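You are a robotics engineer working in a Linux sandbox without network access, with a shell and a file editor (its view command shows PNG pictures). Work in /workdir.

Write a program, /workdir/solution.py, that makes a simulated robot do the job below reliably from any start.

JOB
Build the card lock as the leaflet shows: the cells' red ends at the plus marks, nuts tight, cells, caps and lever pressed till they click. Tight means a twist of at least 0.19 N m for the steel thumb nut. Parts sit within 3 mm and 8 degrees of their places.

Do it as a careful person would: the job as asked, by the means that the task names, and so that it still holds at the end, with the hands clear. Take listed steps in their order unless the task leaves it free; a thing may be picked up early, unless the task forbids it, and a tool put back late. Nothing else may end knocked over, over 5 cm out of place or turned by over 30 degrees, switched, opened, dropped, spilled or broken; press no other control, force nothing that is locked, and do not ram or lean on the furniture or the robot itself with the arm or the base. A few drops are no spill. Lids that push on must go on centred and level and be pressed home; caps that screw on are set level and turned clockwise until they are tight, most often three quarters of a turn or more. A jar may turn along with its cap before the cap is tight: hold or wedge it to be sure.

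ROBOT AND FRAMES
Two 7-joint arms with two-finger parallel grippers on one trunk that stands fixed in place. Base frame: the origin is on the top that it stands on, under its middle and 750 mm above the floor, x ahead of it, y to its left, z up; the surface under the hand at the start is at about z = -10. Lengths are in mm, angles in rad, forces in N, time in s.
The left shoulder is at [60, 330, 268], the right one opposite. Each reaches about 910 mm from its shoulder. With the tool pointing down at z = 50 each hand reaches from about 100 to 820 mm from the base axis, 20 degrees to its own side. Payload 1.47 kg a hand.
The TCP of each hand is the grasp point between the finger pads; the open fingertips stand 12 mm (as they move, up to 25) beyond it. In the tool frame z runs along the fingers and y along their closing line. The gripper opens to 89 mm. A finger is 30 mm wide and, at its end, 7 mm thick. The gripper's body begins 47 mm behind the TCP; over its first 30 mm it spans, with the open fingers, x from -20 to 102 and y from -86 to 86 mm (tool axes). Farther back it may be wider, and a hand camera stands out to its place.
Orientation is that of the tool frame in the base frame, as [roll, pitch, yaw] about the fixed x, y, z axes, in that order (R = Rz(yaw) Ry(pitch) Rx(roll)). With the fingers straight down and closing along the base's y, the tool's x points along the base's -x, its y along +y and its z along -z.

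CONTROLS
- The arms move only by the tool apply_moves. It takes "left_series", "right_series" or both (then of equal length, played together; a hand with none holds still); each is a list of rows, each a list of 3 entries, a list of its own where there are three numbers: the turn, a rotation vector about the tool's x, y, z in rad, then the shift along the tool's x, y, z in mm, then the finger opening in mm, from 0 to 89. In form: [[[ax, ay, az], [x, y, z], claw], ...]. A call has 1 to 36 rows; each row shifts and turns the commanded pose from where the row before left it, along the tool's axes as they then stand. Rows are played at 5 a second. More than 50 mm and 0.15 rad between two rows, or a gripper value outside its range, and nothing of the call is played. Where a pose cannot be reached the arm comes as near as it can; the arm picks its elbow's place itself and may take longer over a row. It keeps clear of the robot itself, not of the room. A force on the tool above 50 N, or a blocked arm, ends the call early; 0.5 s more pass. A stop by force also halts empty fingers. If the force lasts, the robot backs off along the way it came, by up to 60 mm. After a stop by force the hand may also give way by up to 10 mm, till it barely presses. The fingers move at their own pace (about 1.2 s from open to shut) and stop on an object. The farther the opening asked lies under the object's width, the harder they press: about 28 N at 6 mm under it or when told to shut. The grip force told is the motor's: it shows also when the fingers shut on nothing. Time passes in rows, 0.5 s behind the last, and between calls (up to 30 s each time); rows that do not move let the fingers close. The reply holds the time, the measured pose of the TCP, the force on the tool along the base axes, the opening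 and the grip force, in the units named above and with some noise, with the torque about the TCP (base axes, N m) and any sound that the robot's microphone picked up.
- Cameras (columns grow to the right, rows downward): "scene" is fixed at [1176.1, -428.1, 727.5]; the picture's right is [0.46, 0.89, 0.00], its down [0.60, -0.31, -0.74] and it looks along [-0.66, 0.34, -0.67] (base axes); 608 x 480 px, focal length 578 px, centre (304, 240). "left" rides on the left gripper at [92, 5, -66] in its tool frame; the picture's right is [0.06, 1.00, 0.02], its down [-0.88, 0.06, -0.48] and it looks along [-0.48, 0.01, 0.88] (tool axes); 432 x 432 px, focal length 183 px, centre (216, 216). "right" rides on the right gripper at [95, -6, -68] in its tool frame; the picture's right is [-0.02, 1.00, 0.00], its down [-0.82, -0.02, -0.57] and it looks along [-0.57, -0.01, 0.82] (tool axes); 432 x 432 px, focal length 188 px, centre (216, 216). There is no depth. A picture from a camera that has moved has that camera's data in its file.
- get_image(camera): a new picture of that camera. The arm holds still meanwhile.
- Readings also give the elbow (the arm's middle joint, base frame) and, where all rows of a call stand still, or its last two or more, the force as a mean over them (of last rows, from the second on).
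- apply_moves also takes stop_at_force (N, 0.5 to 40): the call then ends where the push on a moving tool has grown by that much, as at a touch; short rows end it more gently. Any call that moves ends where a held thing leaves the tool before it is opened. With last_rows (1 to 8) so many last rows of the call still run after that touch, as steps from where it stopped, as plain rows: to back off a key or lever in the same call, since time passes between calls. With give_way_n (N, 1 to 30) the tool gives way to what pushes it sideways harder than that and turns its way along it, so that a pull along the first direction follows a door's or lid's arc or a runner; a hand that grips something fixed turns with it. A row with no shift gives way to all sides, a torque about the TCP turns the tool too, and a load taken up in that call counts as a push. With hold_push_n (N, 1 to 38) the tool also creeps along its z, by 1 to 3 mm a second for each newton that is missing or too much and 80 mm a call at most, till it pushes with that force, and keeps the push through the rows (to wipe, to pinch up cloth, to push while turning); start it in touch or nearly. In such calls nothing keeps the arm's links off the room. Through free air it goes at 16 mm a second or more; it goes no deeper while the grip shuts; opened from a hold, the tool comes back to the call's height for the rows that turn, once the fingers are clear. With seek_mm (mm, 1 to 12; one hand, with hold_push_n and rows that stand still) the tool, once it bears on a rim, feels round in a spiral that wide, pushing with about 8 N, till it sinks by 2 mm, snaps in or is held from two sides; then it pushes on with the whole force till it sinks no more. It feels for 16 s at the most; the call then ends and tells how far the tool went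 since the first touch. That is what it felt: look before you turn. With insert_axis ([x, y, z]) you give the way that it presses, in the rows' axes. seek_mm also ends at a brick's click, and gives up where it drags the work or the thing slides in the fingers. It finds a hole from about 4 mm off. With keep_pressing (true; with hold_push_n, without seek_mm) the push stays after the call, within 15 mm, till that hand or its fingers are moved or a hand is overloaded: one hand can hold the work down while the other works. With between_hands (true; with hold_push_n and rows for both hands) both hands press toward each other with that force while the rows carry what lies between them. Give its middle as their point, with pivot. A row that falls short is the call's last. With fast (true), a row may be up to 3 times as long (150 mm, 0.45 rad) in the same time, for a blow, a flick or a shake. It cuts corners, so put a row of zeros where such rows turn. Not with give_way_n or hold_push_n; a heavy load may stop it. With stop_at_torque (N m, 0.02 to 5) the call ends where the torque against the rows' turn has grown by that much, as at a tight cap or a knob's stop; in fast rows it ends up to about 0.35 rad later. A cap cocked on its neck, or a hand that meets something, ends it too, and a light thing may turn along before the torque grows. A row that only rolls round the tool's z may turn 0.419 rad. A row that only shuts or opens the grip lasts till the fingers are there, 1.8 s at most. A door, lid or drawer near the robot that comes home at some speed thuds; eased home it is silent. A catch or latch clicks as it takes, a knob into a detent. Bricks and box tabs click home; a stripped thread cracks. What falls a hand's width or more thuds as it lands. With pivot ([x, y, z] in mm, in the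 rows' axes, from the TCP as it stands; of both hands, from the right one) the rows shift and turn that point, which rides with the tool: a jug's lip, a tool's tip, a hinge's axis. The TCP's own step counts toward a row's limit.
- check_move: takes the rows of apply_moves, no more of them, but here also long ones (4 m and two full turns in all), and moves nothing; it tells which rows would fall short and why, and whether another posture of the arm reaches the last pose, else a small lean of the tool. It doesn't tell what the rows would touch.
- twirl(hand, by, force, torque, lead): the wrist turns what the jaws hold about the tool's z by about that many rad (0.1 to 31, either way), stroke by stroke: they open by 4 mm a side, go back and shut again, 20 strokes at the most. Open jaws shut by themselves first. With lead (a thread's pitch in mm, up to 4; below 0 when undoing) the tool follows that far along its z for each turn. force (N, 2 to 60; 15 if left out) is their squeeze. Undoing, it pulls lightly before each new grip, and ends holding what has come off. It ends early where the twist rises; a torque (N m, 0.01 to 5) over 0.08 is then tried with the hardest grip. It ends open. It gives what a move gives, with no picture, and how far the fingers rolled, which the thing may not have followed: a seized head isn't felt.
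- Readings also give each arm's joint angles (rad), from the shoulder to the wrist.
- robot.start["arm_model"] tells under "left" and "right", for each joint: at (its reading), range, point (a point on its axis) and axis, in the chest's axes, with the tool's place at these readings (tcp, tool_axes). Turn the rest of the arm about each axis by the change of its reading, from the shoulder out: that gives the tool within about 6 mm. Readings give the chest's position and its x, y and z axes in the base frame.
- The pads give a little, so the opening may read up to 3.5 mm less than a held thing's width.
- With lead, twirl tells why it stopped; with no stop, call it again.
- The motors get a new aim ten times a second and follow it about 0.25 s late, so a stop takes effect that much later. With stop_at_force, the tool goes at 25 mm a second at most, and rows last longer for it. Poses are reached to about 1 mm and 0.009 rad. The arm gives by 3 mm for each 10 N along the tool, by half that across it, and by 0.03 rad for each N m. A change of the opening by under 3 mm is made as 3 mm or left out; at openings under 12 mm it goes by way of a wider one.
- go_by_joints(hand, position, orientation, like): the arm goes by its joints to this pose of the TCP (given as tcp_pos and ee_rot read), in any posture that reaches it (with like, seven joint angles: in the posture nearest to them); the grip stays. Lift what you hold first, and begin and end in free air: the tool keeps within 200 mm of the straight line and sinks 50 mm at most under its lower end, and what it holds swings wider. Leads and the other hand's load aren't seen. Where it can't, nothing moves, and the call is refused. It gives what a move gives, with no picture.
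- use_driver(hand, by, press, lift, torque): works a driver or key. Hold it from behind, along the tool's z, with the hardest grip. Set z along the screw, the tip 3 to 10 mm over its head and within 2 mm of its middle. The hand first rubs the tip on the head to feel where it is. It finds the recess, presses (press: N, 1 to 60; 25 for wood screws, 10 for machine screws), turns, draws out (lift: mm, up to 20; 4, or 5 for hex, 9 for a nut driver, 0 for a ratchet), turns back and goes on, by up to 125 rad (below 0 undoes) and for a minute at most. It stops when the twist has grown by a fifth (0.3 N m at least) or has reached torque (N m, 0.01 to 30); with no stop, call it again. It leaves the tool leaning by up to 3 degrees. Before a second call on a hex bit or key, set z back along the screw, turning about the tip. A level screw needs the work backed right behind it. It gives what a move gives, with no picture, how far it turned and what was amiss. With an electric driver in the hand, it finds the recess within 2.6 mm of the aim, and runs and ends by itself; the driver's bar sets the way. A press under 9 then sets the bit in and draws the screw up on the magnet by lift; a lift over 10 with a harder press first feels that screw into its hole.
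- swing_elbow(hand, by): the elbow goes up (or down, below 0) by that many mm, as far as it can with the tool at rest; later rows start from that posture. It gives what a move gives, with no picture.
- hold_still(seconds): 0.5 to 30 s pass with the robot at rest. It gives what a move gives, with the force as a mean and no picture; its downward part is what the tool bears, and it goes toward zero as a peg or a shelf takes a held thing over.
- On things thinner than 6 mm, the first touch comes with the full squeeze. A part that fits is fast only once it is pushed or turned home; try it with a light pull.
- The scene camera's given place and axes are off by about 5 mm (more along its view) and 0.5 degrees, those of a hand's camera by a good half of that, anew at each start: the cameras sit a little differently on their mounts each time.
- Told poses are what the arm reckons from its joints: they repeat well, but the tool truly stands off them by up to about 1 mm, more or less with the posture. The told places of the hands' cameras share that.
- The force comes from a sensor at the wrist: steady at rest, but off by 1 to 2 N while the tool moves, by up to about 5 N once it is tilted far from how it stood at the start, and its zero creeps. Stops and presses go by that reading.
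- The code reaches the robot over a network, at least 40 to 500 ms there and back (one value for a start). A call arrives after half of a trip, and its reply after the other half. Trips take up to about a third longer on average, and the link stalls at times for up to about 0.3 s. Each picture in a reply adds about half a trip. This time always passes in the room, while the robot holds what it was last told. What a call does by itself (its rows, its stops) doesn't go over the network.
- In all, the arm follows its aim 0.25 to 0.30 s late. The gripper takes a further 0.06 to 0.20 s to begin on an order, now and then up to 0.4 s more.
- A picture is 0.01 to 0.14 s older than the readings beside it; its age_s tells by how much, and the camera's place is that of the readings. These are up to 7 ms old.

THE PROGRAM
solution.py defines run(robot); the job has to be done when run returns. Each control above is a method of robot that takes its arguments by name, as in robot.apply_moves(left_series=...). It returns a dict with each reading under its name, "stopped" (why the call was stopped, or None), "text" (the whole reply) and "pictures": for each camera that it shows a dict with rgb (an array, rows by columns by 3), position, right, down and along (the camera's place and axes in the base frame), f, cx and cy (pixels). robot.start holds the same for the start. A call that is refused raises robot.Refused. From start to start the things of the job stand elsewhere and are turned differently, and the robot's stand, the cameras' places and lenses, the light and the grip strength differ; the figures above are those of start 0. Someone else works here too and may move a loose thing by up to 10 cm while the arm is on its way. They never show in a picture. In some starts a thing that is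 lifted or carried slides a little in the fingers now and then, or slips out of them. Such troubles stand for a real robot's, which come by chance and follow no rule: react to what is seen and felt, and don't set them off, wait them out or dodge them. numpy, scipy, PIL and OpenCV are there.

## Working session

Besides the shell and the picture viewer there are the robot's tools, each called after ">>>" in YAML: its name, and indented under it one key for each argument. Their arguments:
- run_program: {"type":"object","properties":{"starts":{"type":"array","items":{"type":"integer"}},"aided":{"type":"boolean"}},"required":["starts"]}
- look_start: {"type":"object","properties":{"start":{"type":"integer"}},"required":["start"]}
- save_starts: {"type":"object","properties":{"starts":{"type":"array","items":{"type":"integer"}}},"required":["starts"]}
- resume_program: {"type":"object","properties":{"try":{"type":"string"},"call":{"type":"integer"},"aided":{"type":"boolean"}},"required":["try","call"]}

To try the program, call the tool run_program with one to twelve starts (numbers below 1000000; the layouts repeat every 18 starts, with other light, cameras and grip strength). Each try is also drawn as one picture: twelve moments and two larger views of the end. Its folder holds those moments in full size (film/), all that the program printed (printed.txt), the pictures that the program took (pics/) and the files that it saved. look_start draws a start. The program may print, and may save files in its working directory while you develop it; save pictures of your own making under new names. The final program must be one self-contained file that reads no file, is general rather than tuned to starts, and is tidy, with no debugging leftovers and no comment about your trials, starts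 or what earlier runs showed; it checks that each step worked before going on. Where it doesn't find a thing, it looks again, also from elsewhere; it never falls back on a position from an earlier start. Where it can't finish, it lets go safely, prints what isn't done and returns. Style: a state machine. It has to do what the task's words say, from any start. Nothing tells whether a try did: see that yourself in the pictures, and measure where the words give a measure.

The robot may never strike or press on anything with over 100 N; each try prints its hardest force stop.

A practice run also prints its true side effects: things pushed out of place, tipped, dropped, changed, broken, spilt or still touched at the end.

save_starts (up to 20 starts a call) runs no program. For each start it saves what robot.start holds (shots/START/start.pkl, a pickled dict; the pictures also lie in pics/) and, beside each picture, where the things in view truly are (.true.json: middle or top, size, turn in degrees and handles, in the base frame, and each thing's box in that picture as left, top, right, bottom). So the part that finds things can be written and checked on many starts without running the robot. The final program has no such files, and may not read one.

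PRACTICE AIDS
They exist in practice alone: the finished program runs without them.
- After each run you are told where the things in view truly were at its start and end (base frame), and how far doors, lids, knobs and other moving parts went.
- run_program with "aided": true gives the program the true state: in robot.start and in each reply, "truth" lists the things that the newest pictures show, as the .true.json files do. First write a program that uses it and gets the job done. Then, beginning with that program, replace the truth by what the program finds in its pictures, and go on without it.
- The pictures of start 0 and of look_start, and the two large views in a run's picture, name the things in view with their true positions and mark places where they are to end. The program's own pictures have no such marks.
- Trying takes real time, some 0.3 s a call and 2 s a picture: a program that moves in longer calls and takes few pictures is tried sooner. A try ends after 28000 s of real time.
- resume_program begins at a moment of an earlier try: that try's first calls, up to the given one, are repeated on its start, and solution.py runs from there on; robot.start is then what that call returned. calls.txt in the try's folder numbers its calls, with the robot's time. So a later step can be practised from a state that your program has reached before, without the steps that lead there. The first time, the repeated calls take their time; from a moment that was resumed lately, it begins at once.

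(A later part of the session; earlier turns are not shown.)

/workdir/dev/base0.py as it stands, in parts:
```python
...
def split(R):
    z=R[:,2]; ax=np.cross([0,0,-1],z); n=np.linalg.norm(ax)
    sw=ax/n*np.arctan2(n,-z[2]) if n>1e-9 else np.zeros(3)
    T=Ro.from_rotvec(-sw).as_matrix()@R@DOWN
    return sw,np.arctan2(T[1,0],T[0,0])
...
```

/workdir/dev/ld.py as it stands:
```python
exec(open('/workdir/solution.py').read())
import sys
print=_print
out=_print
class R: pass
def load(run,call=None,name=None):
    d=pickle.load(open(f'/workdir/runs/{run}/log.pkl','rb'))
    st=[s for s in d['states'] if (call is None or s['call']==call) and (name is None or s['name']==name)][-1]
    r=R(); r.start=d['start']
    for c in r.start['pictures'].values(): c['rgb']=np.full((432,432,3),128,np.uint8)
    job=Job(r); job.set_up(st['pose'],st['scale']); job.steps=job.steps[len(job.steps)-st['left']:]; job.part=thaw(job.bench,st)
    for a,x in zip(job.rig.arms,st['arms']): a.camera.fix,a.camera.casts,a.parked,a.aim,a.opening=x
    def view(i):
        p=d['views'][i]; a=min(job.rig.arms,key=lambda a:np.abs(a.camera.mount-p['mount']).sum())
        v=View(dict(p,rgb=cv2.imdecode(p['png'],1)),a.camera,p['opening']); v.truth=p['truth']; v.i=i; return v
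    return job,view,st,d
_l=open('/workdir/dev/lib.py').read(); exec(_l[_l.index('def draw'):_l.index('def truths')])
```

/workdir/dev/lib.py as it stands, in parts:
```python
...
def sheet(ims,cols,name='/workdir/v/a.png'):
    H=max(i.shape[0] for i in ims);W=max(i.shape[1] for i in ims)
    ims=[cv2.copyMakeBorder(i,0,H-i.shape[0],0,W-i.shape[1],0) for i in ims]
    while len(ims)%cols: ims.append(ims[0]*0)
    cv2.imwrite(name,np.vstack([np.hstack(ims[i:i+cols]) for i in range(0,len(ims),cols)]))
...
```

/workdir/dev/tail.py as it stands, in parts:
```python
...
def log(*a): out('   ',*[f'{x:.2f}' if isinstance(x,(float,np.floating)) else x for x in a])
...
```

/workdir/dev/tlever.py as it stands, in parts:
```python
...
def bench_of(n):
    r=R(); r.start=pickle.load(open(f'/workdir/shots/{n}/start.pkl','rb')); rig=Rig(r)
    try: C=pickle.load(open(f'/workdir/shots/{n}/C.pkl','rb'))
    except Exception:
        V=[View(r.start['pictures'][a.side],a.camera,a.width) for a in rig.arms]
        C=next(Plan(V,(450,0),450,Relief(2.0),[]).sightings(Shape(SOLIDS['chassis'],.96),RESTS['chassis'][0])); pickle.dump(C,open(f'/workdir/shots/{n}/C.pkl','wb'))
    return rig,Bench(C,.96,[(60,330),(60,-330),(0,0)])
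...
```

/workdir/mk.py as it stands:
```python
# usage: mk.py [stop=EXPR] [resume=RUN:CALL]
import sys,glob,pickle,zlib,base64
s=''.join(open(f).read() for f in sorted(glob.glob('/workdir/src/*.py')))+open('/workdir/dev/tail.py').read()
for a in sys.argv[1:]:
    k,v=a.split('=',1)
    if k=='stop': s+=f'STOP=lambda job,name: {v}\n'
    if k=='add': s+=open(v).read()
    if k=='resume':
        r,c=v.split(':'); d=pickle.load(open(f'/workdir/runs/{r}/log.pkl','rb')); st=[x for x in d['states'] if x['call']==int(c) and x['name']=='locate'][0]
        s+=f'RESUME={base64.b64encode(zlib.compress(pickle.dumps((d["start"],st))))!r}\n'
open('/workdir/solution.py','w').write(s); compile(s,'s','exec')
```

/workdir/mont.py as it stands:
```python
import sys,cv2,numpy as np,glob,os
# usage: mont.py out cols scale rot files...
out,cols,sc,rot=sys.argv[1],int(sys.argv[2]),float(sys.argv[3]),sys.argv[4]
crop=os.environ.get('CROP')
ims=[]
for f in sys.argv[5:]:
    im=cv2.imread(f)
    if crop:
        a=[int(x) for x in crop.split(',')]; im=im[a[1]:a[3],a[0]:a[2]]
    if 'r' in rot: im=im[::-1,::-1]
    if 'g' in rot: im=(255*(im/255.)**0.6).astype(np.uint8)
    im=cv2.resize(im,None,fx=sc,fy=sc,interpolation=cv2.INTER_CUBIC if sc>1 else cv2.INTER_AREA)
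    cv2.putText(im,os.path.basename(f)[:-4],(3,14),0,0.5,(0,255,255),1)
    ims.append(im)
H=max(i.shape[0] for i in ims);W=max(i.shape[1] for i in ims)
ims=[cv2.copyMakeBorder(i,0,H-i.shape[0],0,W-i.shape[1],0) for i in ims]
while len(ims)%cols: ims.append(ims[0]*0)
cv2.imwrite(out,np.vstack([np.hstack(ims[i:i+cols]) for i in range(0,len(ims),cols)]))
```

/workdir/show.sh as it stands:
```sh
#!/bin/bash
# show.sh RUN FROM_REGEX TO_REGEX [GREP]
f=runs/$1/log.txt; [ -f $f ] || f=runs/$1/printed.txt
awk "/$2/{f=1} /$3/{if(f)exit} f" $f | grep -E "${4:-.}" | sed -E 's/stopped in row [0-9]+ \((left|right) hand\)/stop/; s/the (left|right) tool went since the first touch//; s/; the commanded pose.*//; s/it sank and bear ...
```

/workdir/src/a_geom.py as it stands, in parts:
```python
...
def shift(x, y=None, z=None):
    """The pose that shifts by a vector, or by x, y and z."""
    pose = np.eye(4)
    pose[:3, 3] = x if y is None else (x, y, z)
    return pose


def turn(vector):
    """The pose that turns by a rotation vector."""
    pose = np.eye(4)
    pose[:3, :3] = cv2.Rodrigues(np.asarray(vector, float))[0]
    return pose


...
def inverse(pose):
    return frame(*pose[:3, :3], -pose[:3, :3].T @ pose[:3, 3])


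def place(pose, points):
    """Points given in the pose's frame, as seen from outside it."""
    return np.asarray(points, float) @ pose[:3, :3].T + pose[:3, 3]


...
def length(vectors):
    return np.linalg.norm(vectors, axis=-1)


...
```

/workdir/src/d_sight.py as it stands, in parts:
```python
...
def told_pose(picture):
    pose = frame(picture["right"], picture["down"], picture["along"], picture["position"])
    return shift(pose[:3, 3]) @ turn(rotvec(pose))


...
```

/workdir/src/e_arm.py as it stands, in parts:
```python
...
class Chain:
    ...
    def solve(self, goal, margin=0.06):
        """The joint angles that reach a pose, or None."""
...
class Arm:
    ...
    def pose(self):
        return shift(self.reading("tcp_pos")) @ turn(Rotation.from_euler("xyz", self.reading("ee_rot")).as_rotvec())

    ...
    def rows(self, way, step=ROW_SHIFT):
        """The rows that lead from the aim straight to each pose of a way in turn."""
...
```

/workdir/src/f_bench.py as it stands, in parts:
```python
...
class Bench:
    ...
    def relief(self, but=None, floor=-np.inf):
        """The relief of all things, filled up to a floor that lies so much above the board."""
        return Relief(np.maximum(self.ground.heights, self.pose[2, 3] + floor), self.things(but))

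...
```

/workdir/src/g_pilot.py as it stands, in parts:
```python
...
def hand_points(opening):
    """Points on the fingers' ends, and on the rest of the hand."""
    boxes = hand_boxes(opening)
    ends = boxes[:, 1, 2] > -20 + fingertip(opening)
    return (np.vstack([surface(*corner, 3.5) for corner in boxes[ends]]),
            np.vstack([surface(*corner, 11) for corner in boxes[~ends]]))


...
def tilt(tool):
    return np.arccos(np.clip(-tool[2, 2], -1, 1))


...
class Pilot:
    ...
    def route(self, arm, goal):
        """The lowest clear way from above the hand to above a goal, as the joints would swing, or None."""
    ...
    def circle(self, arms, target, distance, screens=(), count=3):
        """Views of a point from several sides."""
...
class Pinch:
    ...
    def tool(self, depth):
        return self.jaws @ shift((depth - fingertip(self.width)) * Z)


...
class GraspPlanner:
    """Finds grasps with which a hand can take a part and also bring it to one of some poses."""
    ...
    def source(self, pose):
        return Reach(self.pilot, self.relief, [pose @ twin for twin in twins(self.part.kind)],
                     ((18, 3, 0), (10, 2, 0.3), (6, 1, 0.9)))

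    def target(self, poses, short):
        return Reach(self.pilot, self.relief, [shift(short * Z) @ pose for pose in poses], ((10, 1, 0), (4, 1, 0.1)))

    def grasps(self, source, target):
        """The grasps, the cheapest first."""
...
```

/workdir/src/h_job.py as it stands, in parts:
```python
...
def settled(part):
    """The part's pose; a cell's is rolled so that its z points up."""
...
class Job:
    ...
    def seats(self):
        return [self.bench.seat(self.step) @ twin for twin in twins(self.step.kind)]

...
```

```bash
cd /workdir; ./show.sh 017_start6 "^.15[0-9] " "take_stock" | cut -c1-220 | head -24; grep -h TRUE-SLIDE runs/017*/log.txt | tr -s ' ' | head -30; grep -c SLID runs/017*/log.txt
```

```text
[156 t251 cpu93 v43] locate cell
 MISS 160 [-0.68 -2.08 0.37] [0.21 0.17 0.02]
 close 20 cell [427.5 280.4 10.2] z [-0.11 0.01 0.99] <m0.52 e0.52 p0.75 s1.00> err [-0.5 -0.6 0.2] tilt 15 yaw 84.0
 close 20 cell [427.5 280.4 10.2] z [-0.16 0.02 0.99] <m0.52 e0.52 p0.78 s1.00> err [-0.5 -0.6 0.2] tilt 15 yaw 84.0
[167 t269 cpu94 v46] choose_grasp cell
 grasp True right 1.05 tilt 0.00/0.00 [-0. 0. -4.5] 18.00 4.00
 MISS 171 [-149.33 182.24 -111.92] [-6.22 1.63 23.99]
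Setback: the right hand did not arrive: stop: the force on the tool passed its limit at 62 N (the readings are from after the stop)
[171 t280 cpu94 v46] recover cell
[172 t282 cpu94 v46] survey cell
 MISS 174 [-0.58 1.56 1.23] [-0.01 0.11 -0.26]
 track 0 [0.07 0.21] -0.04 0.02
 track 3 [-5.41 -15.69] -3.12 0.03
 track 8 [-13.87 -29.98] 4.50 0.43
 TRUE-SLIDE 128 apply_moves [-1.2 -0.5 22. ] -> [ 0.2 0.9 21.8] 13.60
 TRUE-SLIDE 293 apply_moves [-1. -0.3 21.8] -> [-1.2 0.1 20. ] 18.30
 TRUE-SLIDE 341 apply_moves [ 0.7 -0.4 22.4] -> [ 0.2 -0.1 20.6] 31.90
 TRUE-SLIDE 782 apply_moves [-0.5 0.2 22.2] -> [-0.6 0.2 24.7] 56.30
 TRUE-SLIDE 290 apply_moves [ 1.7 -0.6 21.6] -> [ 0.8 1.1 22.7] 13.20
 TRUE-SLIDE 851 apply_moves [-1. 0. 22.7] -> [ -2.5 -1.7 102.3] 19.60
 TRUE-SLIDE 304 apply_moves [-1. 0.1 22.2] -> [ 2. 1.3 22. ] 13.30
 TRUE-SLIDE 350 apply_moves [ 0.2 0.3 22.3] -> [-2.8 -0.7 21.2] 13.70
 TRUE-SLIDE 398 apply_moves [-0.2 -0.8 23.9] -> [ 1.3 0.1 20.2] 23.00
 TRUE-SLIDE 419 apply_moves [ 1.6 0. 20.6] -> [ 0.2 -0.7 22.4] 32.00
 TRUE-SLIDE 457 apply_moves [ 1.5 -0.4 23.9] -> [ 1.6 0.9 22.6] 25.20
 TRUE-SLIDE 541 apply_moves [-0.6 -1.1 35. ] -> [-0.1 -0.4 32.6] 7.60
 TRUE-SLIDE 577 apply_moves [ 0.3 -0.9 32.3] -> [ 1.5 0.1 30.9] 7.60
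 TRUE-SLIDE 584 apply_moves [ 0.7 0.1 31. ] -> [ 2.2 -0.6 29.7] 7.60
 TRUE-SLIDE 636 apply_moves [ 2.1 -0.4 30.4] -> [-25. -0.6 41.1] 17.60
 TRUE-SLIDE 791 apply_moves [ 7.1 0.4 42.7] -> [11.2 0.6 38.5] 7.60
 TRUE-SLIDE 792 apply_moves [11.2 0.6 38.5] -> [-15.3 6.9 43.8] 17.60
runs/017_start0/log.txt:1
runs/017_start13/log.txt:1
runs/017_start17/log.txt:2
runs/017_start6/log.txt:2
runs/017_start8/log.txt:2
runs/017_start9/log.txt:16
```

```bash
cd /workdir && ./show.sh 017_start0 "locate circuit" "ZZZ" | cut -c1-170 | head -34; echo; ./show.sh 017_start17 "choose_grasp cover" "recover" | cut -c1-170
```

```text
[296 t501 cpu98 v68] locate circuit
 MISS 305 [-1.45 -0.92 -1.3] [0.21 0.01 -0.24]
 MISS 310 [1.79 0.45 1.6] [-0.09 -0. 0.06]
 MISS 312 [-0.61 -2.66 0.4] [0.38 0.11 -0.19]
 close 20 circuit [830. 36. 10.] z [0. 0. 1.] <m0.54 e0.53 p0.87 s1.01> err [0. -1. 0.] tilt 0 yaw 35.0
 close 20 circuit [830. 36. 10.] z [-0. -0. 1.] <m0.54 e0.53 p0.87 s1.01> err [0. -1. 0.] tilt 0 yaw 35.0
[314 t539 cpu100 v71] choose_grasp circuit
 grasp True left 3.61 tilt 0.51/0.51 [0.6 -1.33 12.44] 18.00 10.00
 MISS 317 [-2.15 0.42 -0.1] [0.09 0.11 -0.06]
[321 t558 cpu102 v71] pick circuit
 pregrasp [-0.1 0.05 -0.02] <m0.47 e0.47 p0.89 s0.98>
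 left 0.65 width 1.73 27.9 [-0.2 -0.2 -0.7]
 hold v72 [0.25 0.35] [-0.1 -0. -0.1] [0.1 0.1 -0.2] [1.2 -1. 3.9] [0.7 18.7 -0.5] err [-0.2 1. 0.2]
[327 t566 cpu102 v73] carry circuit
 hold v73 [0.21 0.26] [0.3 -0.2 0.1] [-0.3 -0.3 0.4] [0.4 -1.1 -0.4] [1. -0.3 -0.8] err [-0.2 0.9 0.7]
 track 0 [-0.27 0.67] 0.13 0.36
[332 t572 cpu103 v74] insert circuit
 hold v74 [0.19 0.29] [-0.3 0.3 -0.1] [0.2 0.4 -0.2] [-0.6 -0.5 0.3] [1.1 1.7 -1.5] err [-0.6 2.1 0.3]
 track 0 [-0. -0.02] -0.01 0.37
 MISS 335 [-0.9 0.18 -2.55] [-0.35 -0.24 -0.13]
 land [0. 0. 0.] -> [0.08 0.3 5.49] [0.04 0.01 0.09] [-2.1 1. 3.1] a touch in row 5; it went on from row 10
 land [0.12 -0.55 -0.04] -> [0.21 0.24 6.94] [0.26 0.13 0.15] [-0.1 1.6 2.] a touch in row 4; it went on from row 11
 land [-0.2 -0.63 0.09] -> [-0.34 -0.54 7.87] [0.14 0.23 0.15] [-0.5 -0.3 1.9] a touch in row 5; it went on from row 12
 land [-0.95 0.44 -0.12] -> [-0.06 0.57 6.27] [0.16 -0.04 -0.23] [2.2 0.3 0.4] a touch in row 6; it went on from row 12
 land [0.79 -0.58 -0.05] -> [0.64 0.39 5.76] [0.2 0.23 -0.36] [0.2 1.2 0.1] a touch in row 5; it went on from row 11
 land [0.44 -0.78 0.06] -> [0.43 -0.61 7.79] [0.03 0.22 0.04] [-0.5 -0.2 1.8] a touch in row 4; it went on from row 11
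 land [-1.07 -0.09 0.12] -> [-0.27 0.46 6.97] [0.14 0.23 0.04] [-0.7 0.1 1.5] a touch in row 6; it went on from row 12
 land [-1.14 -0.13 -0.03] -> [-0.3 0.6 6.59] [0.04 -0.04 0.06] [2.4 0.3 0.7] a touch in row 5; it went on from row 12
 land [-1.14 -0.13 -0.03] -> [-0.57 0.5 7.06] [0.2 0.23 0.04] [0. 1.9 1.8] a touch in row 5; it went on from row 12
 land [-1.19 -0.4 0.1] -> [-1.38 -0.51 7.79] [0.03 0.22 -0.02] [-0.9 0. 2.2] a touch in row 5; it went on from row 12
 land [-0.47 -1.13 -0.36] -> [-0.31 -1.05 7.85] [-0.19 -0.06 -0.46] [-0.7 -0.2 2.] a touch in row 5; it went on from row 12
 land [1.21 -0.71 0.07] -> [1.77 -0.42 7.63] [0.34 -0.13 0.11] [-0.5 0. 2.1] a touch in row 5; it went on from row 12
 land [1. 1.12 0.] -> [0.94 1.35 2.84] [0.28 -0.24 0.16] [-0.8 -0.4 0.] a touch in row 7; it went on from row 12
 land [-1.37 0.57 0.08] -> [0.48 1.27 3.85] [-0.17 -0.26 0.28] [2.4 0.4 0.3] a touch in row 4; it went on from row 9

[496 t824 cpu120 v109] choose_grasp cover
 grasp True left 0.70 tilt 0.18/0.00 [-0. 0. 14.89] 18.00 10.00
[502 t840 cpu120 v109] pick cover
 pregrasp [-0.44 -0.22 -0.04] <m0.58 e0.67 p0.96 s0.67>
 left -0.46 width 0.08 27.9 [-0.3 0.1 0.6]
 hold v110 [0.56 0.56] [0. 0. 0.1] [0.2 -0. -0.2] [-0. -0. 0.1] [-0.2 -0. -0.2] err [0.2 0.8 0.2]
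[508 t848 cpu120 v111] carry cover
 hold v111 [0.47 0.47] [0. -0. 0.1] [-0.1 0.1 0.] [0.2 -0.2 0.8] [-0.4 0.5 0.2] err [-0.4 -0.2 -0.3]
 track 0 [0. 0.] 0.00 0.00
 track 3 [-2.28 -6.2] 0.48 -0.04
 track 8 [-9.03 -18.26] -0.01 -0.04
 track 8 [-18.1 -16.38] 1.45 -0.04
Setback: the lock is not where it was.
```

```bash
cd /workdir && cat > /tmp/t.py <<'EOF'
exec(open('/workdir/dev/ld.py').read())
job,view,st,d=load('017_start6',167,'choose_grasp')
for c,r,q in d['drift']:
    if 160<c<180: print(c,r,q)
part=job.part; pl=GraspPlanner(job.pilot,part); g=pl.grasps(pl.source(settled(part)),pl.target(job.seats(),6))[0]
a=g.arm; way=job.pilot.route(a,g.start@g.tool@shift(-40*Z)); rows=a.rows(way[1:])
print(len(way),len(rows))
T=a.aim
for n,r in enumerate(rows):
    T=T@shift(r[1])@turn(r[0])
    if n%2==0: print(n+1,T[:3,3].round(),'tilt %.2f'%tilt(T),a.chain.solve(T))
print((way[-1]@shift(-149.33,182.24,-111.92))[:3,3])
EOF
python /tmp/t.py; sed -n 168,172p runs/017_start6/calls.txt
```

```text
163 [-0.42 -0.15  0.74  2.71  0.2   0.55  0.14] [ 0.29 -0.12  0.    2.72 -0.    0.54  0.29]
166 [-0.57 -0.11  0.69  2.72  0.15  0.52  0.51] [ 0.09 -0.09  0.    2.72  0.    0.51  0.62]
169 [-1.02 -0.56  0.07  2.27  0.04  1.44 -0.07] [-0.93 -0.56  0.    2.27  0.    1.43 -0.03]
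174 [ 0.61 -0.79  0.67  3.05  0.8   0.59 -0.5 ] [ 1.07 -0.7   0.    3.09 -0.02  0.45  0.03]
177 [ 0.39 -0.45  0.6   2.88  0.7   0.42 -0.68] [ 0.89 -0.4   0.    2.92  0.14  0.33 -0.29]
30 29
1 [ 289. -578.  336.] tilt 0.00 [-0.82 -0.48  0.    2.18 -0.    1.44 -0.04]
3 [ 367. -559.  346.] tilt 0.00 [-0.64 -0.32  0.    2.03 -0.    1.44 -0.08]
5 [ 440. -524.  349.] tilt 0.00 [-0.47 -0.17  0.    1.88 -0.    1.44 -0.11]
7 [ 504. -474.  346.] tilt 0.00 [-0.31 -0.04  0.    1.75 -0.    1.44 -0.15]
9 [ 557. -414.  338.] tilt 0.00 [-0.17  0.09  0.    1.62 -0.    1.43 -0.18]
11 [ 597. -345.  327.] tilt 0.00 [-0.03  0.21  0.    1.5  -0.    1.43 -0.21]
13 [ 625. -270.  312.] tilt 0.00 [ 0.11  0.32  0.    1.39 -0.    1.43 -0.23]
15 [ 640. -192.  295.] tilt 0.00 [ 0.23  0.43  0.    1.28 -0.    1.43 -0.26]
17 [ 642. -114.  275.] tilt 0.00 [ 0.36  0.54  0.    1.17 -0.    1.43 -0.29]
19 [632. -37. 254.] tilt 0.00 [ 0.47  0.64  0.    1.07 -0.    1.43 -0.31]
21 [611.  38. 231.] tilt 0.00 [ 0.59  0.74  0.    0.97 -0.    1.43 -0.34]
23 [578. 108. 207.] tilt 0.00 [ 0.7   0.84  0.    0.87 -0.    1.43 -0.36]
25 [536. 173. 183.] tilt 0.00 [ 0.81  0.93  0.    0.78 -0.    1.43 -0.38]
27 [486. 230. 157.] tilt 0.00 [ 0.92  1.02  0.    0.69 -0.    1.43 -0.4 ]
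29 [427. 280. 131.] tilt 0.00 [ 1.03  1.12  0.    0.59 -0.    1.43 -0.43]
[591.5 111.3 242.7]
168 270.9 s check_move
169 274.4 s apply_moves
170 274.7 s check_move
171 280.3 s apply_moves
172 281.9 s apply_moves
```

```bash
cd /workdir && cat > /tmp/t.py <<'EOF'
exec(open('/workdir/dev/tlever.py').read().split("if __name__")[0])
ims=[]
for n in range(18):
    rig,B=bench_of(n); T=json.load(open(glob.glob(f'shots/{n}/pics/*scene*.true.json')[0])); T=T if isinstance(T,list) else T['things']
    L=[t for t in T if 'leaflet' in t['name']]; lf=B.fixtures[-1]
    print(n,[(place(inverse(B.pose),t['centre']).round(),t['size'],round(t['yaw']-np.degrees(np.arctan2(B.pose[1,0],B.pose[0,0]))),t['foot_top_z']) for t in L],end='; ')
    if n in (6,7,0,9):
        p=rig.robot.start['pictures']['scene']; im=np.ascontiguousarray(np.asarray(p['rgb'],np.uint8)[...,::-1]); l=place(inverse(told_pose(p)),place(lf.pose,lf.shape.edges))
        for u in l[:,:2]/l[:,2:]*p['f']+(p['cx'],p['cy']): cv2.circle(im,tuple(u.astype(int)),1,(255,0,255),-1)
        ims.append(im)
print(place(inverse(B.pose),lf.middle))
sheet(ims,2)
EOF
python /tmp/t.py | tr -s ' '
```

```text
0 [(array([ 30., 254., 118.]), [412.0, 189.0, 260.0], -1, [-10.0, 250.0])]; 1 []; 2 [(array([-54., 256., 130.]), [420.0, 193.0, 265.0], -1, [0.0, 265.0])]; 3 []; 4 [(array([ 30., 246., 125.]), [409.0, 188.0, 258.0], -4, [-2.0, 256.0])]; 5 [(array([ 53., 242., 125.]), [409.0, 187.0, 258.0], -2, [-2.0, 256.0])]; 6 []; 7 []; 8 []; 9 [(array([ 37., 254., 124.]), [405.0, 186.0, 256.0], 1, [-2.0, 254.0])]; 10 []; 11 []; 12 [(array([-30., 248., 123.]), [416.0, 191.0, 263.0], -4, [-7.0, 256.0])]; 13 []; 14 []; 15 [(array([-48., 262., 121.]), [396.0, 182.0, 250.0], 0, [-3.0, 248.0])]; 16 [(array([ 96., 251., 117.]), [400.0, 183.0, 253.0],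 -1, [-7.0, 246.0])]; 17 [(array([ -1., 252., 122.]), [423.0, 194.0, 268.0], -3, [-9.0, 258.0])]; [ -0. 243.72 118.66]
```

View /workdir/v/a.png

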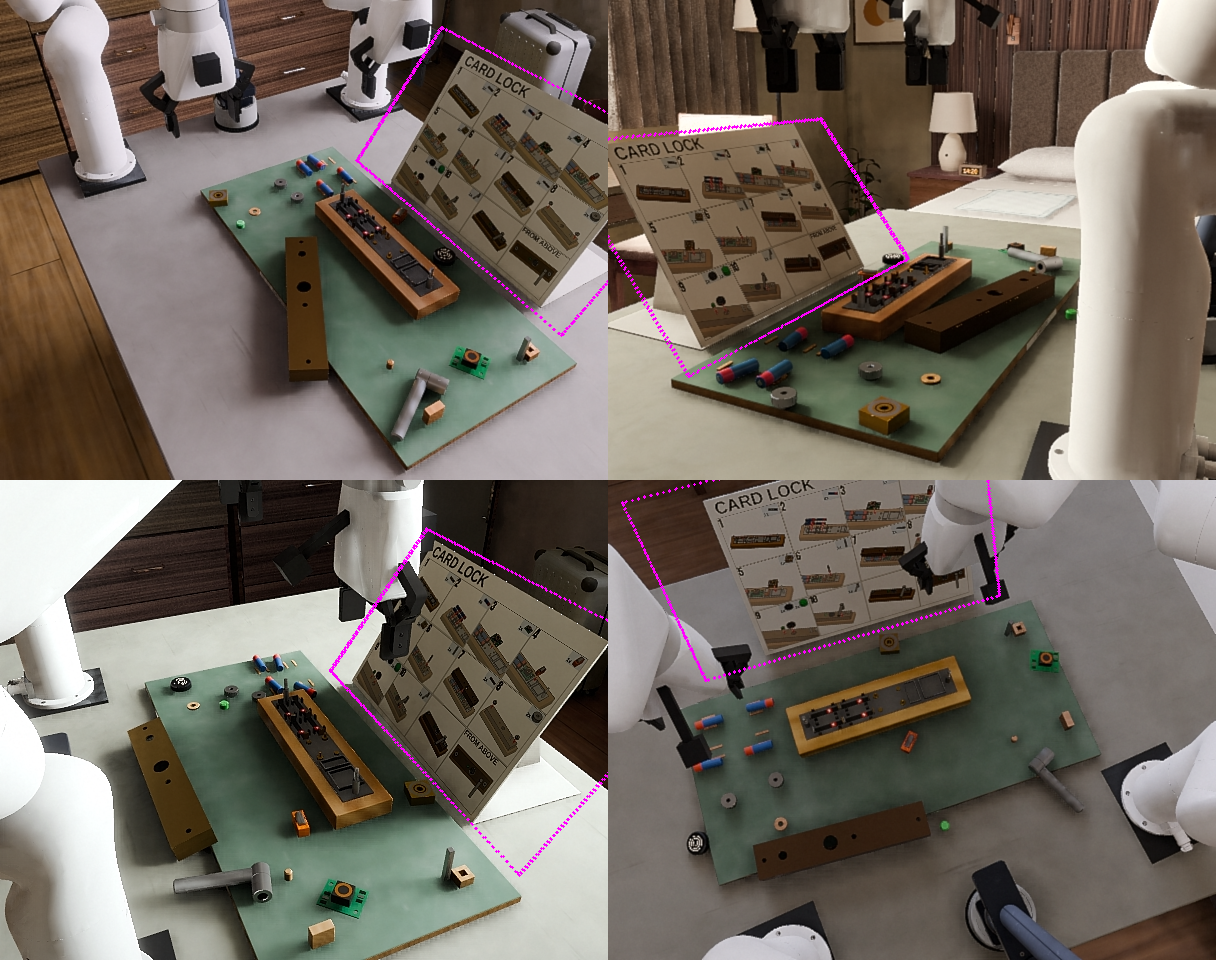

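```bash
cd /workdir && cat > dev/peek.py <<'EOF'
def run(robot):
    print(robot.start['text'][:900])
    for c in ('scene','right','left'): robot.get_image(camera=c)
EOF
cp dev/peek.py solution.py
```

```text
(no output)
```

>>> resume_program:
  try: "017_start6"
  call: 171

```text
start 6: the program ran to its end; ended at 282 s after 3 calls; force stops 1, the hardest at 62 N; side effects: none; picture: runs/018_start6/film.png
truly, at the start (base frame, mm): spring cassette middle [281.0, 323.0, 10.0], turned 74.0 degrees; square spindle middle [406.0, -284.0, 28.0], turned -121.0 degrees; clutch motor middle [468.0, -72.0, 13.0], turned 99.0 degrees; reader circuit middle [283.0, -334.0, 10.0], turned -33.0 degrees; bronze lock cover middle [255.0, 14.0, 17.0], turned -110.0 degrees; lock cell middle [469.0, 289.0, 9.0], turned 70.0 degrees; lock cell middle [457.0, 190.0, 9.0], turned -90.0 degrees; lock cell middle [428.0, 281.0, 9.0], turned 84.0 degrees; lock cell middle [395.0, 191.0, 9.0], turned -102.0 degrees; steel thumb nut middle [387.0, 328.0, 10.0], turned -16.0 degrees; steel thumb nut middle [330.0, 242.0, 10.0], turned -125.0 degrees; round reader cap middle [472.0, -184.0, 9.0], turned 102.0 degrees; green signal lens middle [147.0, -46.0, -2.0], turned -79.0 degrees; door lever middle [245.0, -258.0, 13.0], turned -33.0 degrees; lock chassis middle [382.0, -9.0, 40.0], turned -96.0 degrees; card lock board middle [339.0, -4.0, 10.0], turned -96.0 degrees
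truly, at the end (base frame, mm): spring cassette middle [226.0, 331.0, 10.0], turned 79.0 degrees; square spindle middle [400.0, -264.0, 28.0], turned -116.0 degrees; clutch motor middle [445.0, -48.0, 13.0], turned 103.0 degrees; reader circuit middle [282.0, -324.0, 10.0], turned -28.0 degrees; bronze lock cover middle [226.0, 20.0, 17.0], turned -106.0 degrees; lock cell middle [400.0, 317.0, 9.0], turned 77.0 degrees; lock cell middle [394.0, 211.0, 9.0], turned -87.0 degrees; lock cell middle [380.0, 301.0, 9.0], turned 88.0 degrees; lock cell middle [344.0, 102.0, 44.0], turned -92.0 degrees; steel thumb nut middle [332.0, 345.0, 10.0], turned -11.0 degrees; steel thumb nut middle [282.0, 254.0, 10.0], turned -121.0 degrees; round reader cap middle [458.0, -159.0, 9.0], turned 107.0 degrees; green signal lens middle [140.0, -45.0, -2.0], turned -81.0 degrees; door lever middle [238.0, -251.0, 13.0], turned -29.0 degrees; card lock leaflet middle [570.0, 198.0, 116.0], turned -92.0 degrees; lock chassis middle [354.0, 8.0, 40.0], turned -92.0 degrees
time_s: 280.3
left_tcp_pos: [249.7, 580.8, 327.4]
left_ee_rot: [3.14, 0.0, 0.897]
left_ft_force: [-0.1, -0.7, 0.7]
left_ft_torque: [0.09, -0.01, 0.0]
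left_grip_width: 88.7
left_grip_force: 0.0
left_joint angles: [-1.016, -0.562, 0.068, 2.269, 0.038, 1.435, -0.066]
left_elbow: [4.1, 233.2, 544.2]
right_tcp_pos: [591.4, 111.1, 242.6]
right_ee_rot: [3.042, -0.05, 1.04]
right_ft_force: [-0.6, 0.0, -0.7]
right_ft_torque: [-0.01, -0.06, -0.01]
right_grip_width: 88.7
right_grip_force: 0.1
right_joint angles: [0.363, 0.939, 0.878, 0.819, -0.766, 1.538, -0.079]
right_elbow: [285.0, -201.1, 414.1]
right joints allow a turn about the tool's z of: [3.316, -2.967]
chest position: [0.2, 0.2, 267.9]
chest axes: [[1.0, 0.0005, -0.0002], [-0.0005, 1.0, 0.0], [0.0002, 0.0, 1.0]]
stops so far: 1, the hardest at 62 N
stopped in row 25 (right hand): the force on the tool passed its limit at 62 N (the reading
```

```bash
cd /workdir && python mk.py && cat > /tmp/t.py <<'EOF'
exec(open('/workdir/dev/ld.py').read())
job,view,st,d=load('017_start6',167,'choose_grasp')
last=None
for i,p in enumerate(d['views'][:60]):
    for t in p['truth']:
        if 'leaflet' in t['name'] and t['centre']!=last: last=t['centre']; print(i,t)
lf=job.bench.fixtures[-1]; print(lf.middle)
R=job.bench.relief(); print(R.heights[600:900:15,750-40].round())
EOF
python /tmp/t.py; python mont.py v/a.png 3 0.8 - runs/018_start6/pics/*.png; ls runs/018_start6/pics/
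```

```text
12 {'name': 'card lock leaflet', 'centre': [633.0, 18.0, 116.0], 'size': [396.0, 182.0, 250.0], 'yaw': -96.0, 'tilt': 0, 'foot_top_z': [-9.0, 241.0]}
56 {'name': 'card lock leaflet', 'centre': [570.0, 198.0, 116.0], 'size': [396.0, 182.0, 250.0], 'yaw': -92.0, 'tilt': 0, 'foot_top_z': [-9.0, 241.0]}
58 {'name': 'card lock leaflet', 'centre': [620.0, 175.0, 116.0], 'size': [396.0, 182.0, 250.0], 'yaw': -97.0, 'tilt': 0, 'foot_top_z': [-9.0, 241.0]}
[628.49 -36.14 123.59]
[ -9.  -9.  -7.  14.  34.  55.  75.  96. 116. 136. 157. 177. 198. 218. 238. 259.  -9.  -9.  -9.  -9.]
201_scene.json
201_scene.png
202_right.json
202_right.png
203_left.json
203_left.png
```

```bash
cd /workdir && cat > /tmp/t.py <<'EOF'
exec(open('/workdir/dev/ld.py').read())
import glob
H=np.vstack(hand_points(89))
for f in sorted(glob.glob('runs/01[457]*/log.pkl')):
    d=pickle.load(open(f,'rb')); L=[(i,t) for i,p in enumerate(d['views']) for t in p['truth'] if 'leaflet' in t['name']]
    if not L: continue
    t=L[0][1]; moved=[(i,u['centre']) for i,u in L if length(np.subtract(u['centre'],t['centre']))>2][:1]; T=shift(t['centre'])@turn(np.radians(t['yaw'])*Z); h=np.array(t['size'])/2; o=[]
    ok=max(i for i,u in L if length(np.subtract(u['centre'],t['centre']))<=2)
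    for i,p in enumerate(d['views'][:ok+1]):
        P=place(inverse(T)@told_pose(p)@inverse(p['mount']),H); P=P[(abs(P[:,0])<h[0])&(P[:,2]<h[2])]
        if len(P): o.append((P[:,1].max().round(),(P[P[:,1].argmax(),2]+h[2]).round(),i))
    print(f[5:16],t['centre'],'ok till',ok,'moved',moved,[tuple(map(int,x)) for x in sorted(o)[-3:]])
EOF
python /tmp/t.py
```

```text
014_start17 [656.0, -58.0, 124.0] ok till 72 moved [] [(-58, 230, 17), (-58, 267, 41), (3, 266, 63)]
014_start6/ [633.0, 18.0, 116.0] ok till 73 moved [] [(-69, 201, 23), (-62, 190, 73), (-59, 152, 72)]
014_start7/ [670.0, -52.0, 124.0] ok till 110 moved [] [(-43, 187, 85), (-42, 219, 17), (-33, 259, 86)]
014_start8/ [658.0, 13.0, 118.0] ok till 119 moved [] [(-81, 230, 6), (-45, 191, 119), (23, 247, 103)]
015_start6/ [633.0, 18.0, 116.0] ok till 45 moved [] [(-95, 233, 6), (-71, 119, 33), (-69, 202, 22)]
015_start7/ [670.0, -52.0, 124.0] ok till 88 moved [] [(-40, 258, 33), (-38, 259, 51), (-18, 233, 86)]
017_start0/ [581.0, 300.0, 120.0] ok till 30 moved [] [(-103, 250, 26), (-100, 208, 29), (-92, 215, 30)]
017_start13 [637.0, 27.0, 132.0] ok till 102 moved [] [(-22, 167, 34), (-17, 184, 20), (-9, 185, 21)]
017_start17 [656.0, -58.0, 124.0] ok till 228 moved [] [(-11, 199, 19), (-6, 199, 128), (-5, 199, 221)]
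017_start6/ [633.0, 18.0, 116.0] ok till 33 moved [(56, [570.0, 198.0, 116.0])] [(-44, 175, 19), (-41, 192, 20), (-35, 194, 33)]
017_start8/ [658.0, 13.0, 118.0] ok till 219 moved [] [(-29, 192, 33), (-26, 194, 219), (-25, 191, 22)]
017_start9/ [649.0, -19.0, 126.0] ok till 254 moved [] [(-46, 192, 213), (-29, 184, 27), (-27, 190, 242)]
```

```bash
cd /workdir && ./show.sh 017_start13 "^.29[0-9] " "locate motor" "^\[.*(pick|insert)|hold|SLID|land|touch|push|SEAT|grasp T|width|track" | cut -c1-150 | sed 's/a touch.*//' | head -60
```

```text
 hold v69 [0.4 0.39] [0. 0.4 -0.1] [-0. 0. 0.1] [-0.4 0.7 0.4] [0.6 0.1 0.6] err [-0.1 -0.3 -0.3]
 track 0 [-0.23 -0.58] 0.02 0.41
[294 t454 cpu103 v70] insert cell
 hold v70 [0.44 0.45] [0. 0. 0.] [-0. 0.1 -0.1] [-0.2 0. 0.3] [0. 0.3 0.] err [0.8 0.4 0.2]
 track 0 [-0.06 0.09] 0.03 0.37
 land [0. 0. 0.] -> [0.3 -0.54 5.43] [0.11 0.1 -0.08] [0.4 -1.9 2.1] 
 touch [-0.32 -0.1 5.58] [0.1 0.7 0.7] stop
 push 14 [1.28 -0.4 -0.12] [0.05 -0.61 -0.15] [-3.6 5. 15.4] heard: snap
 track 0 [0.3 -0.32] -0.01 0.41
 SEAT cell [0.09 0.2 0.11] 0.33 <m0.41 e0.41 p0.80 s1.00> True
 grasp True right 1.47 tilt 0.24/0.00 [0. 0. 4.78] 18.00 10.00
[329 t516 cpu107 v76] pick circuit
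 left -0.30 width 0.87 28.0 [0.4 -0.5 0.1]
 hold v77 [0.48 0.5] [0.1 0.5 0.1] [0.4 0.2 -0.3] [-0.1 0.6 0.5] [-0.1 1.1 -1.5] err [-0.4 -0.3 0.4]
 hold v78 [0.48 0.51] [-0.1 -0.1 0.1] [0. -0.2 -0.] [-0.4 -0.3 0.5] [0.3 0.1 -0.3] err [-0.4 0.2 1.2]
 track 0 [-0.31 0.27] 0.14 0.44
[340 t531 cpu108 v79] insert circuit
 hold v79 [0.42 0.46] [0.1 0. -0.1] [0. -0. -0.] [0.2 -0.1 -0.1] [0.3 0.5 -0.7] err [-0.1 -0.6 0.8]
 track 0 [0.18 0.11] -0.03 0.46
 land [0. 0. 0.] -> [0.4 0. -0.69] [-0.07 -0.07 0.19] [-0.7 -0.6 3.2] 
 track 0 [-0.26 0.28] -0.04 0.42
 SEAT circuit [0.4 0.47 0.18] 0.43 <m0.52 e0.53 p0.71 s0.99> True
```

```bash
cd /workdir && ./show.sh 017_start9 "locate spindle" "survey" | cut -c1-150 | sed 's/a touch.*//' | head -30;  ./show.sh 017_start9 "locate cell" "survey" | cut -c1-200 | head -12; grep -h "SEAT cass" runs/017*/log.txt
```

```text
[516 t815 cpu180 v119] locate spindle
 close 20 spindle [434.6 -229. 34.] z [-0.01 -0. 1.] <m0.40 e0.40 p0.84 s1.00> err [0.6 0. -0.] tilt 0 yaw -69.0
 close 20 spindle [434.6 -228.8 33.9] z [-0. 0. 1.] <m0.39 e0.39 p0.83 s1.01> err [0.6 0.2 -0.1] tilt 0 yaw -69.0
[527 t831 cpu181 v122] choose_grasp spindle
 grasp True left 0.34 tilt 0.01/0.00 [0. 0. 35.96] 18.00 10.00
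[532 t842 cpu181 v122] pick spindle
 pregrasp [0.15 -0.93 0.03] <m0.53 e0.53 p0.69 s1.04>
 left -0.02 width 0.10 27.9 [0.2 -0.2 0.]
 hold v123 [0.42 0.46] [-0.2 -0.1 -0.2] [0.1 0.1 0.] [-1.5 -0.1 0.3] [-0.2 0.3 0.] err [-0.2 0.8 -0.8]
[538 t851 cpu182 v124] carry spindle
 TRUE-SLIDE 541 apply_moves [-0.6 -1.1 35.] -> [-0.1 -0.4 32.6] 7.60
 hold v124 [0.41 0.33] [-0.1 0. -0.1] [0. 0. 0.] [-1.7 -0.2 1.5] [-0.4 -15.1 -0.1] err [-0.9 0.8 2.]
 track 0 [0.81 -0.65] -0.22 0.47
[543 t858 cpu182 v125] insert spindle
 hold v125 [0.28 0.28] [-0.1 0. -0.] [-0.1 -0.1 -0.] [-1.5 0.3 -7.8] [0. -17.5 -0.1] err [-0.7 0.9 2.7]
 track 0 [0.17 -0.1] 0.02 0.46
 land [0. 0. 0.] -> [0.51 0.14 11.53] [0.08 0.23 0.25] [-0.3 0.8 2.2] 
 land [-0.41 -0.17 -0.41] -> [-0.08 0.36 11.63] [0.1 -0.25 -0.21] [-0.3 2.4 2.5] 
 land [-0.3 -0.66 0.24] -> [-0.02 -0.94 12.73] [-0.18 -0.22 0.19] [-0.5 0.4 2.7] 
 land [-0.89 -0.11 -0.19] -> [-1.24 0.05 12.03] [0.09 0.28 -0.32] [-0.1 0.9 2.1] 
 land [-0.56 -0.56 0.09] -> [0.18 -1. 12.63] [-0.24 -0.22 0.08] [-0.4 -1.3 2.1] 
 land [-0.8 -0.54 -0.23] -> [-0.34 -0.18 12.13] [0.06 -0. -0.32] [0. 0.9 1.8] 
 land [-0.64 1.21 0.14] -> [-0.59 0.7 -2.47] [-0.06 -0.06 0.08] [0. -0.4 0.5] stop
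[561 t891 cpu183 v126] fasten spindle
[561 t891 cpu183 v126] inspect spindle
 track 0 [-0.72 0.4] 0.19 0.34
 track 3 [-1.36 0.38] 0.25 0.30
 track 8 [-1.31 0.34] 0.27 0.30
 track 8 [-1.29 0.39] 0.25 0.30
 SEAT spindle [0.79 -2.38 -4.13] 1.70 <m0.25 e0.34 p0.56 s0.62> True
[92 t117 cpu82 v30] locate cell
 close 20 cell [482.5 234.7 13.2] z [-0.01 -0.02 1.] <m0.49 e0.50 p0.82 s0.96> err [-0.5 4.7 -2.8] tilt 15 yaw -99.0
 close 20 cell [482.5 234.7 13.1] z [-0.02 -0.01 1.] <m0.49 e0.50 p0.82 s0.96> err [-0.5 4.7 -2.9] tilt 15 yaw -99.0
[103 t160 cpu83 v33] choose_grasp cell
Setback: there is no grasp on the cell.
[103 t160 cpu84 v33] recover cell
    SEAT cassette [0.1  0.36 0.34] 0.68 <m0.56 e0.59 p0.96 s0.86> True
    SEAT cassette [-0.27 -0.12  0.46] 0.50 <m0.56 e0.59 p0.91 s0.85> True
    SEAT cassette [0.24 0.07 0.56] 0.83 <m0.63 e0.65 p0.95 s0.92> True
    SEAT cassette [-0.07  0.15  0.36] 0.31 <m0.60 e0.64 p0.96 s0.85> True
    SEAT cassette [0.38 0.3  0.31] 0.56 <m0.61 e0.65 p0.96 s0.84> True
```

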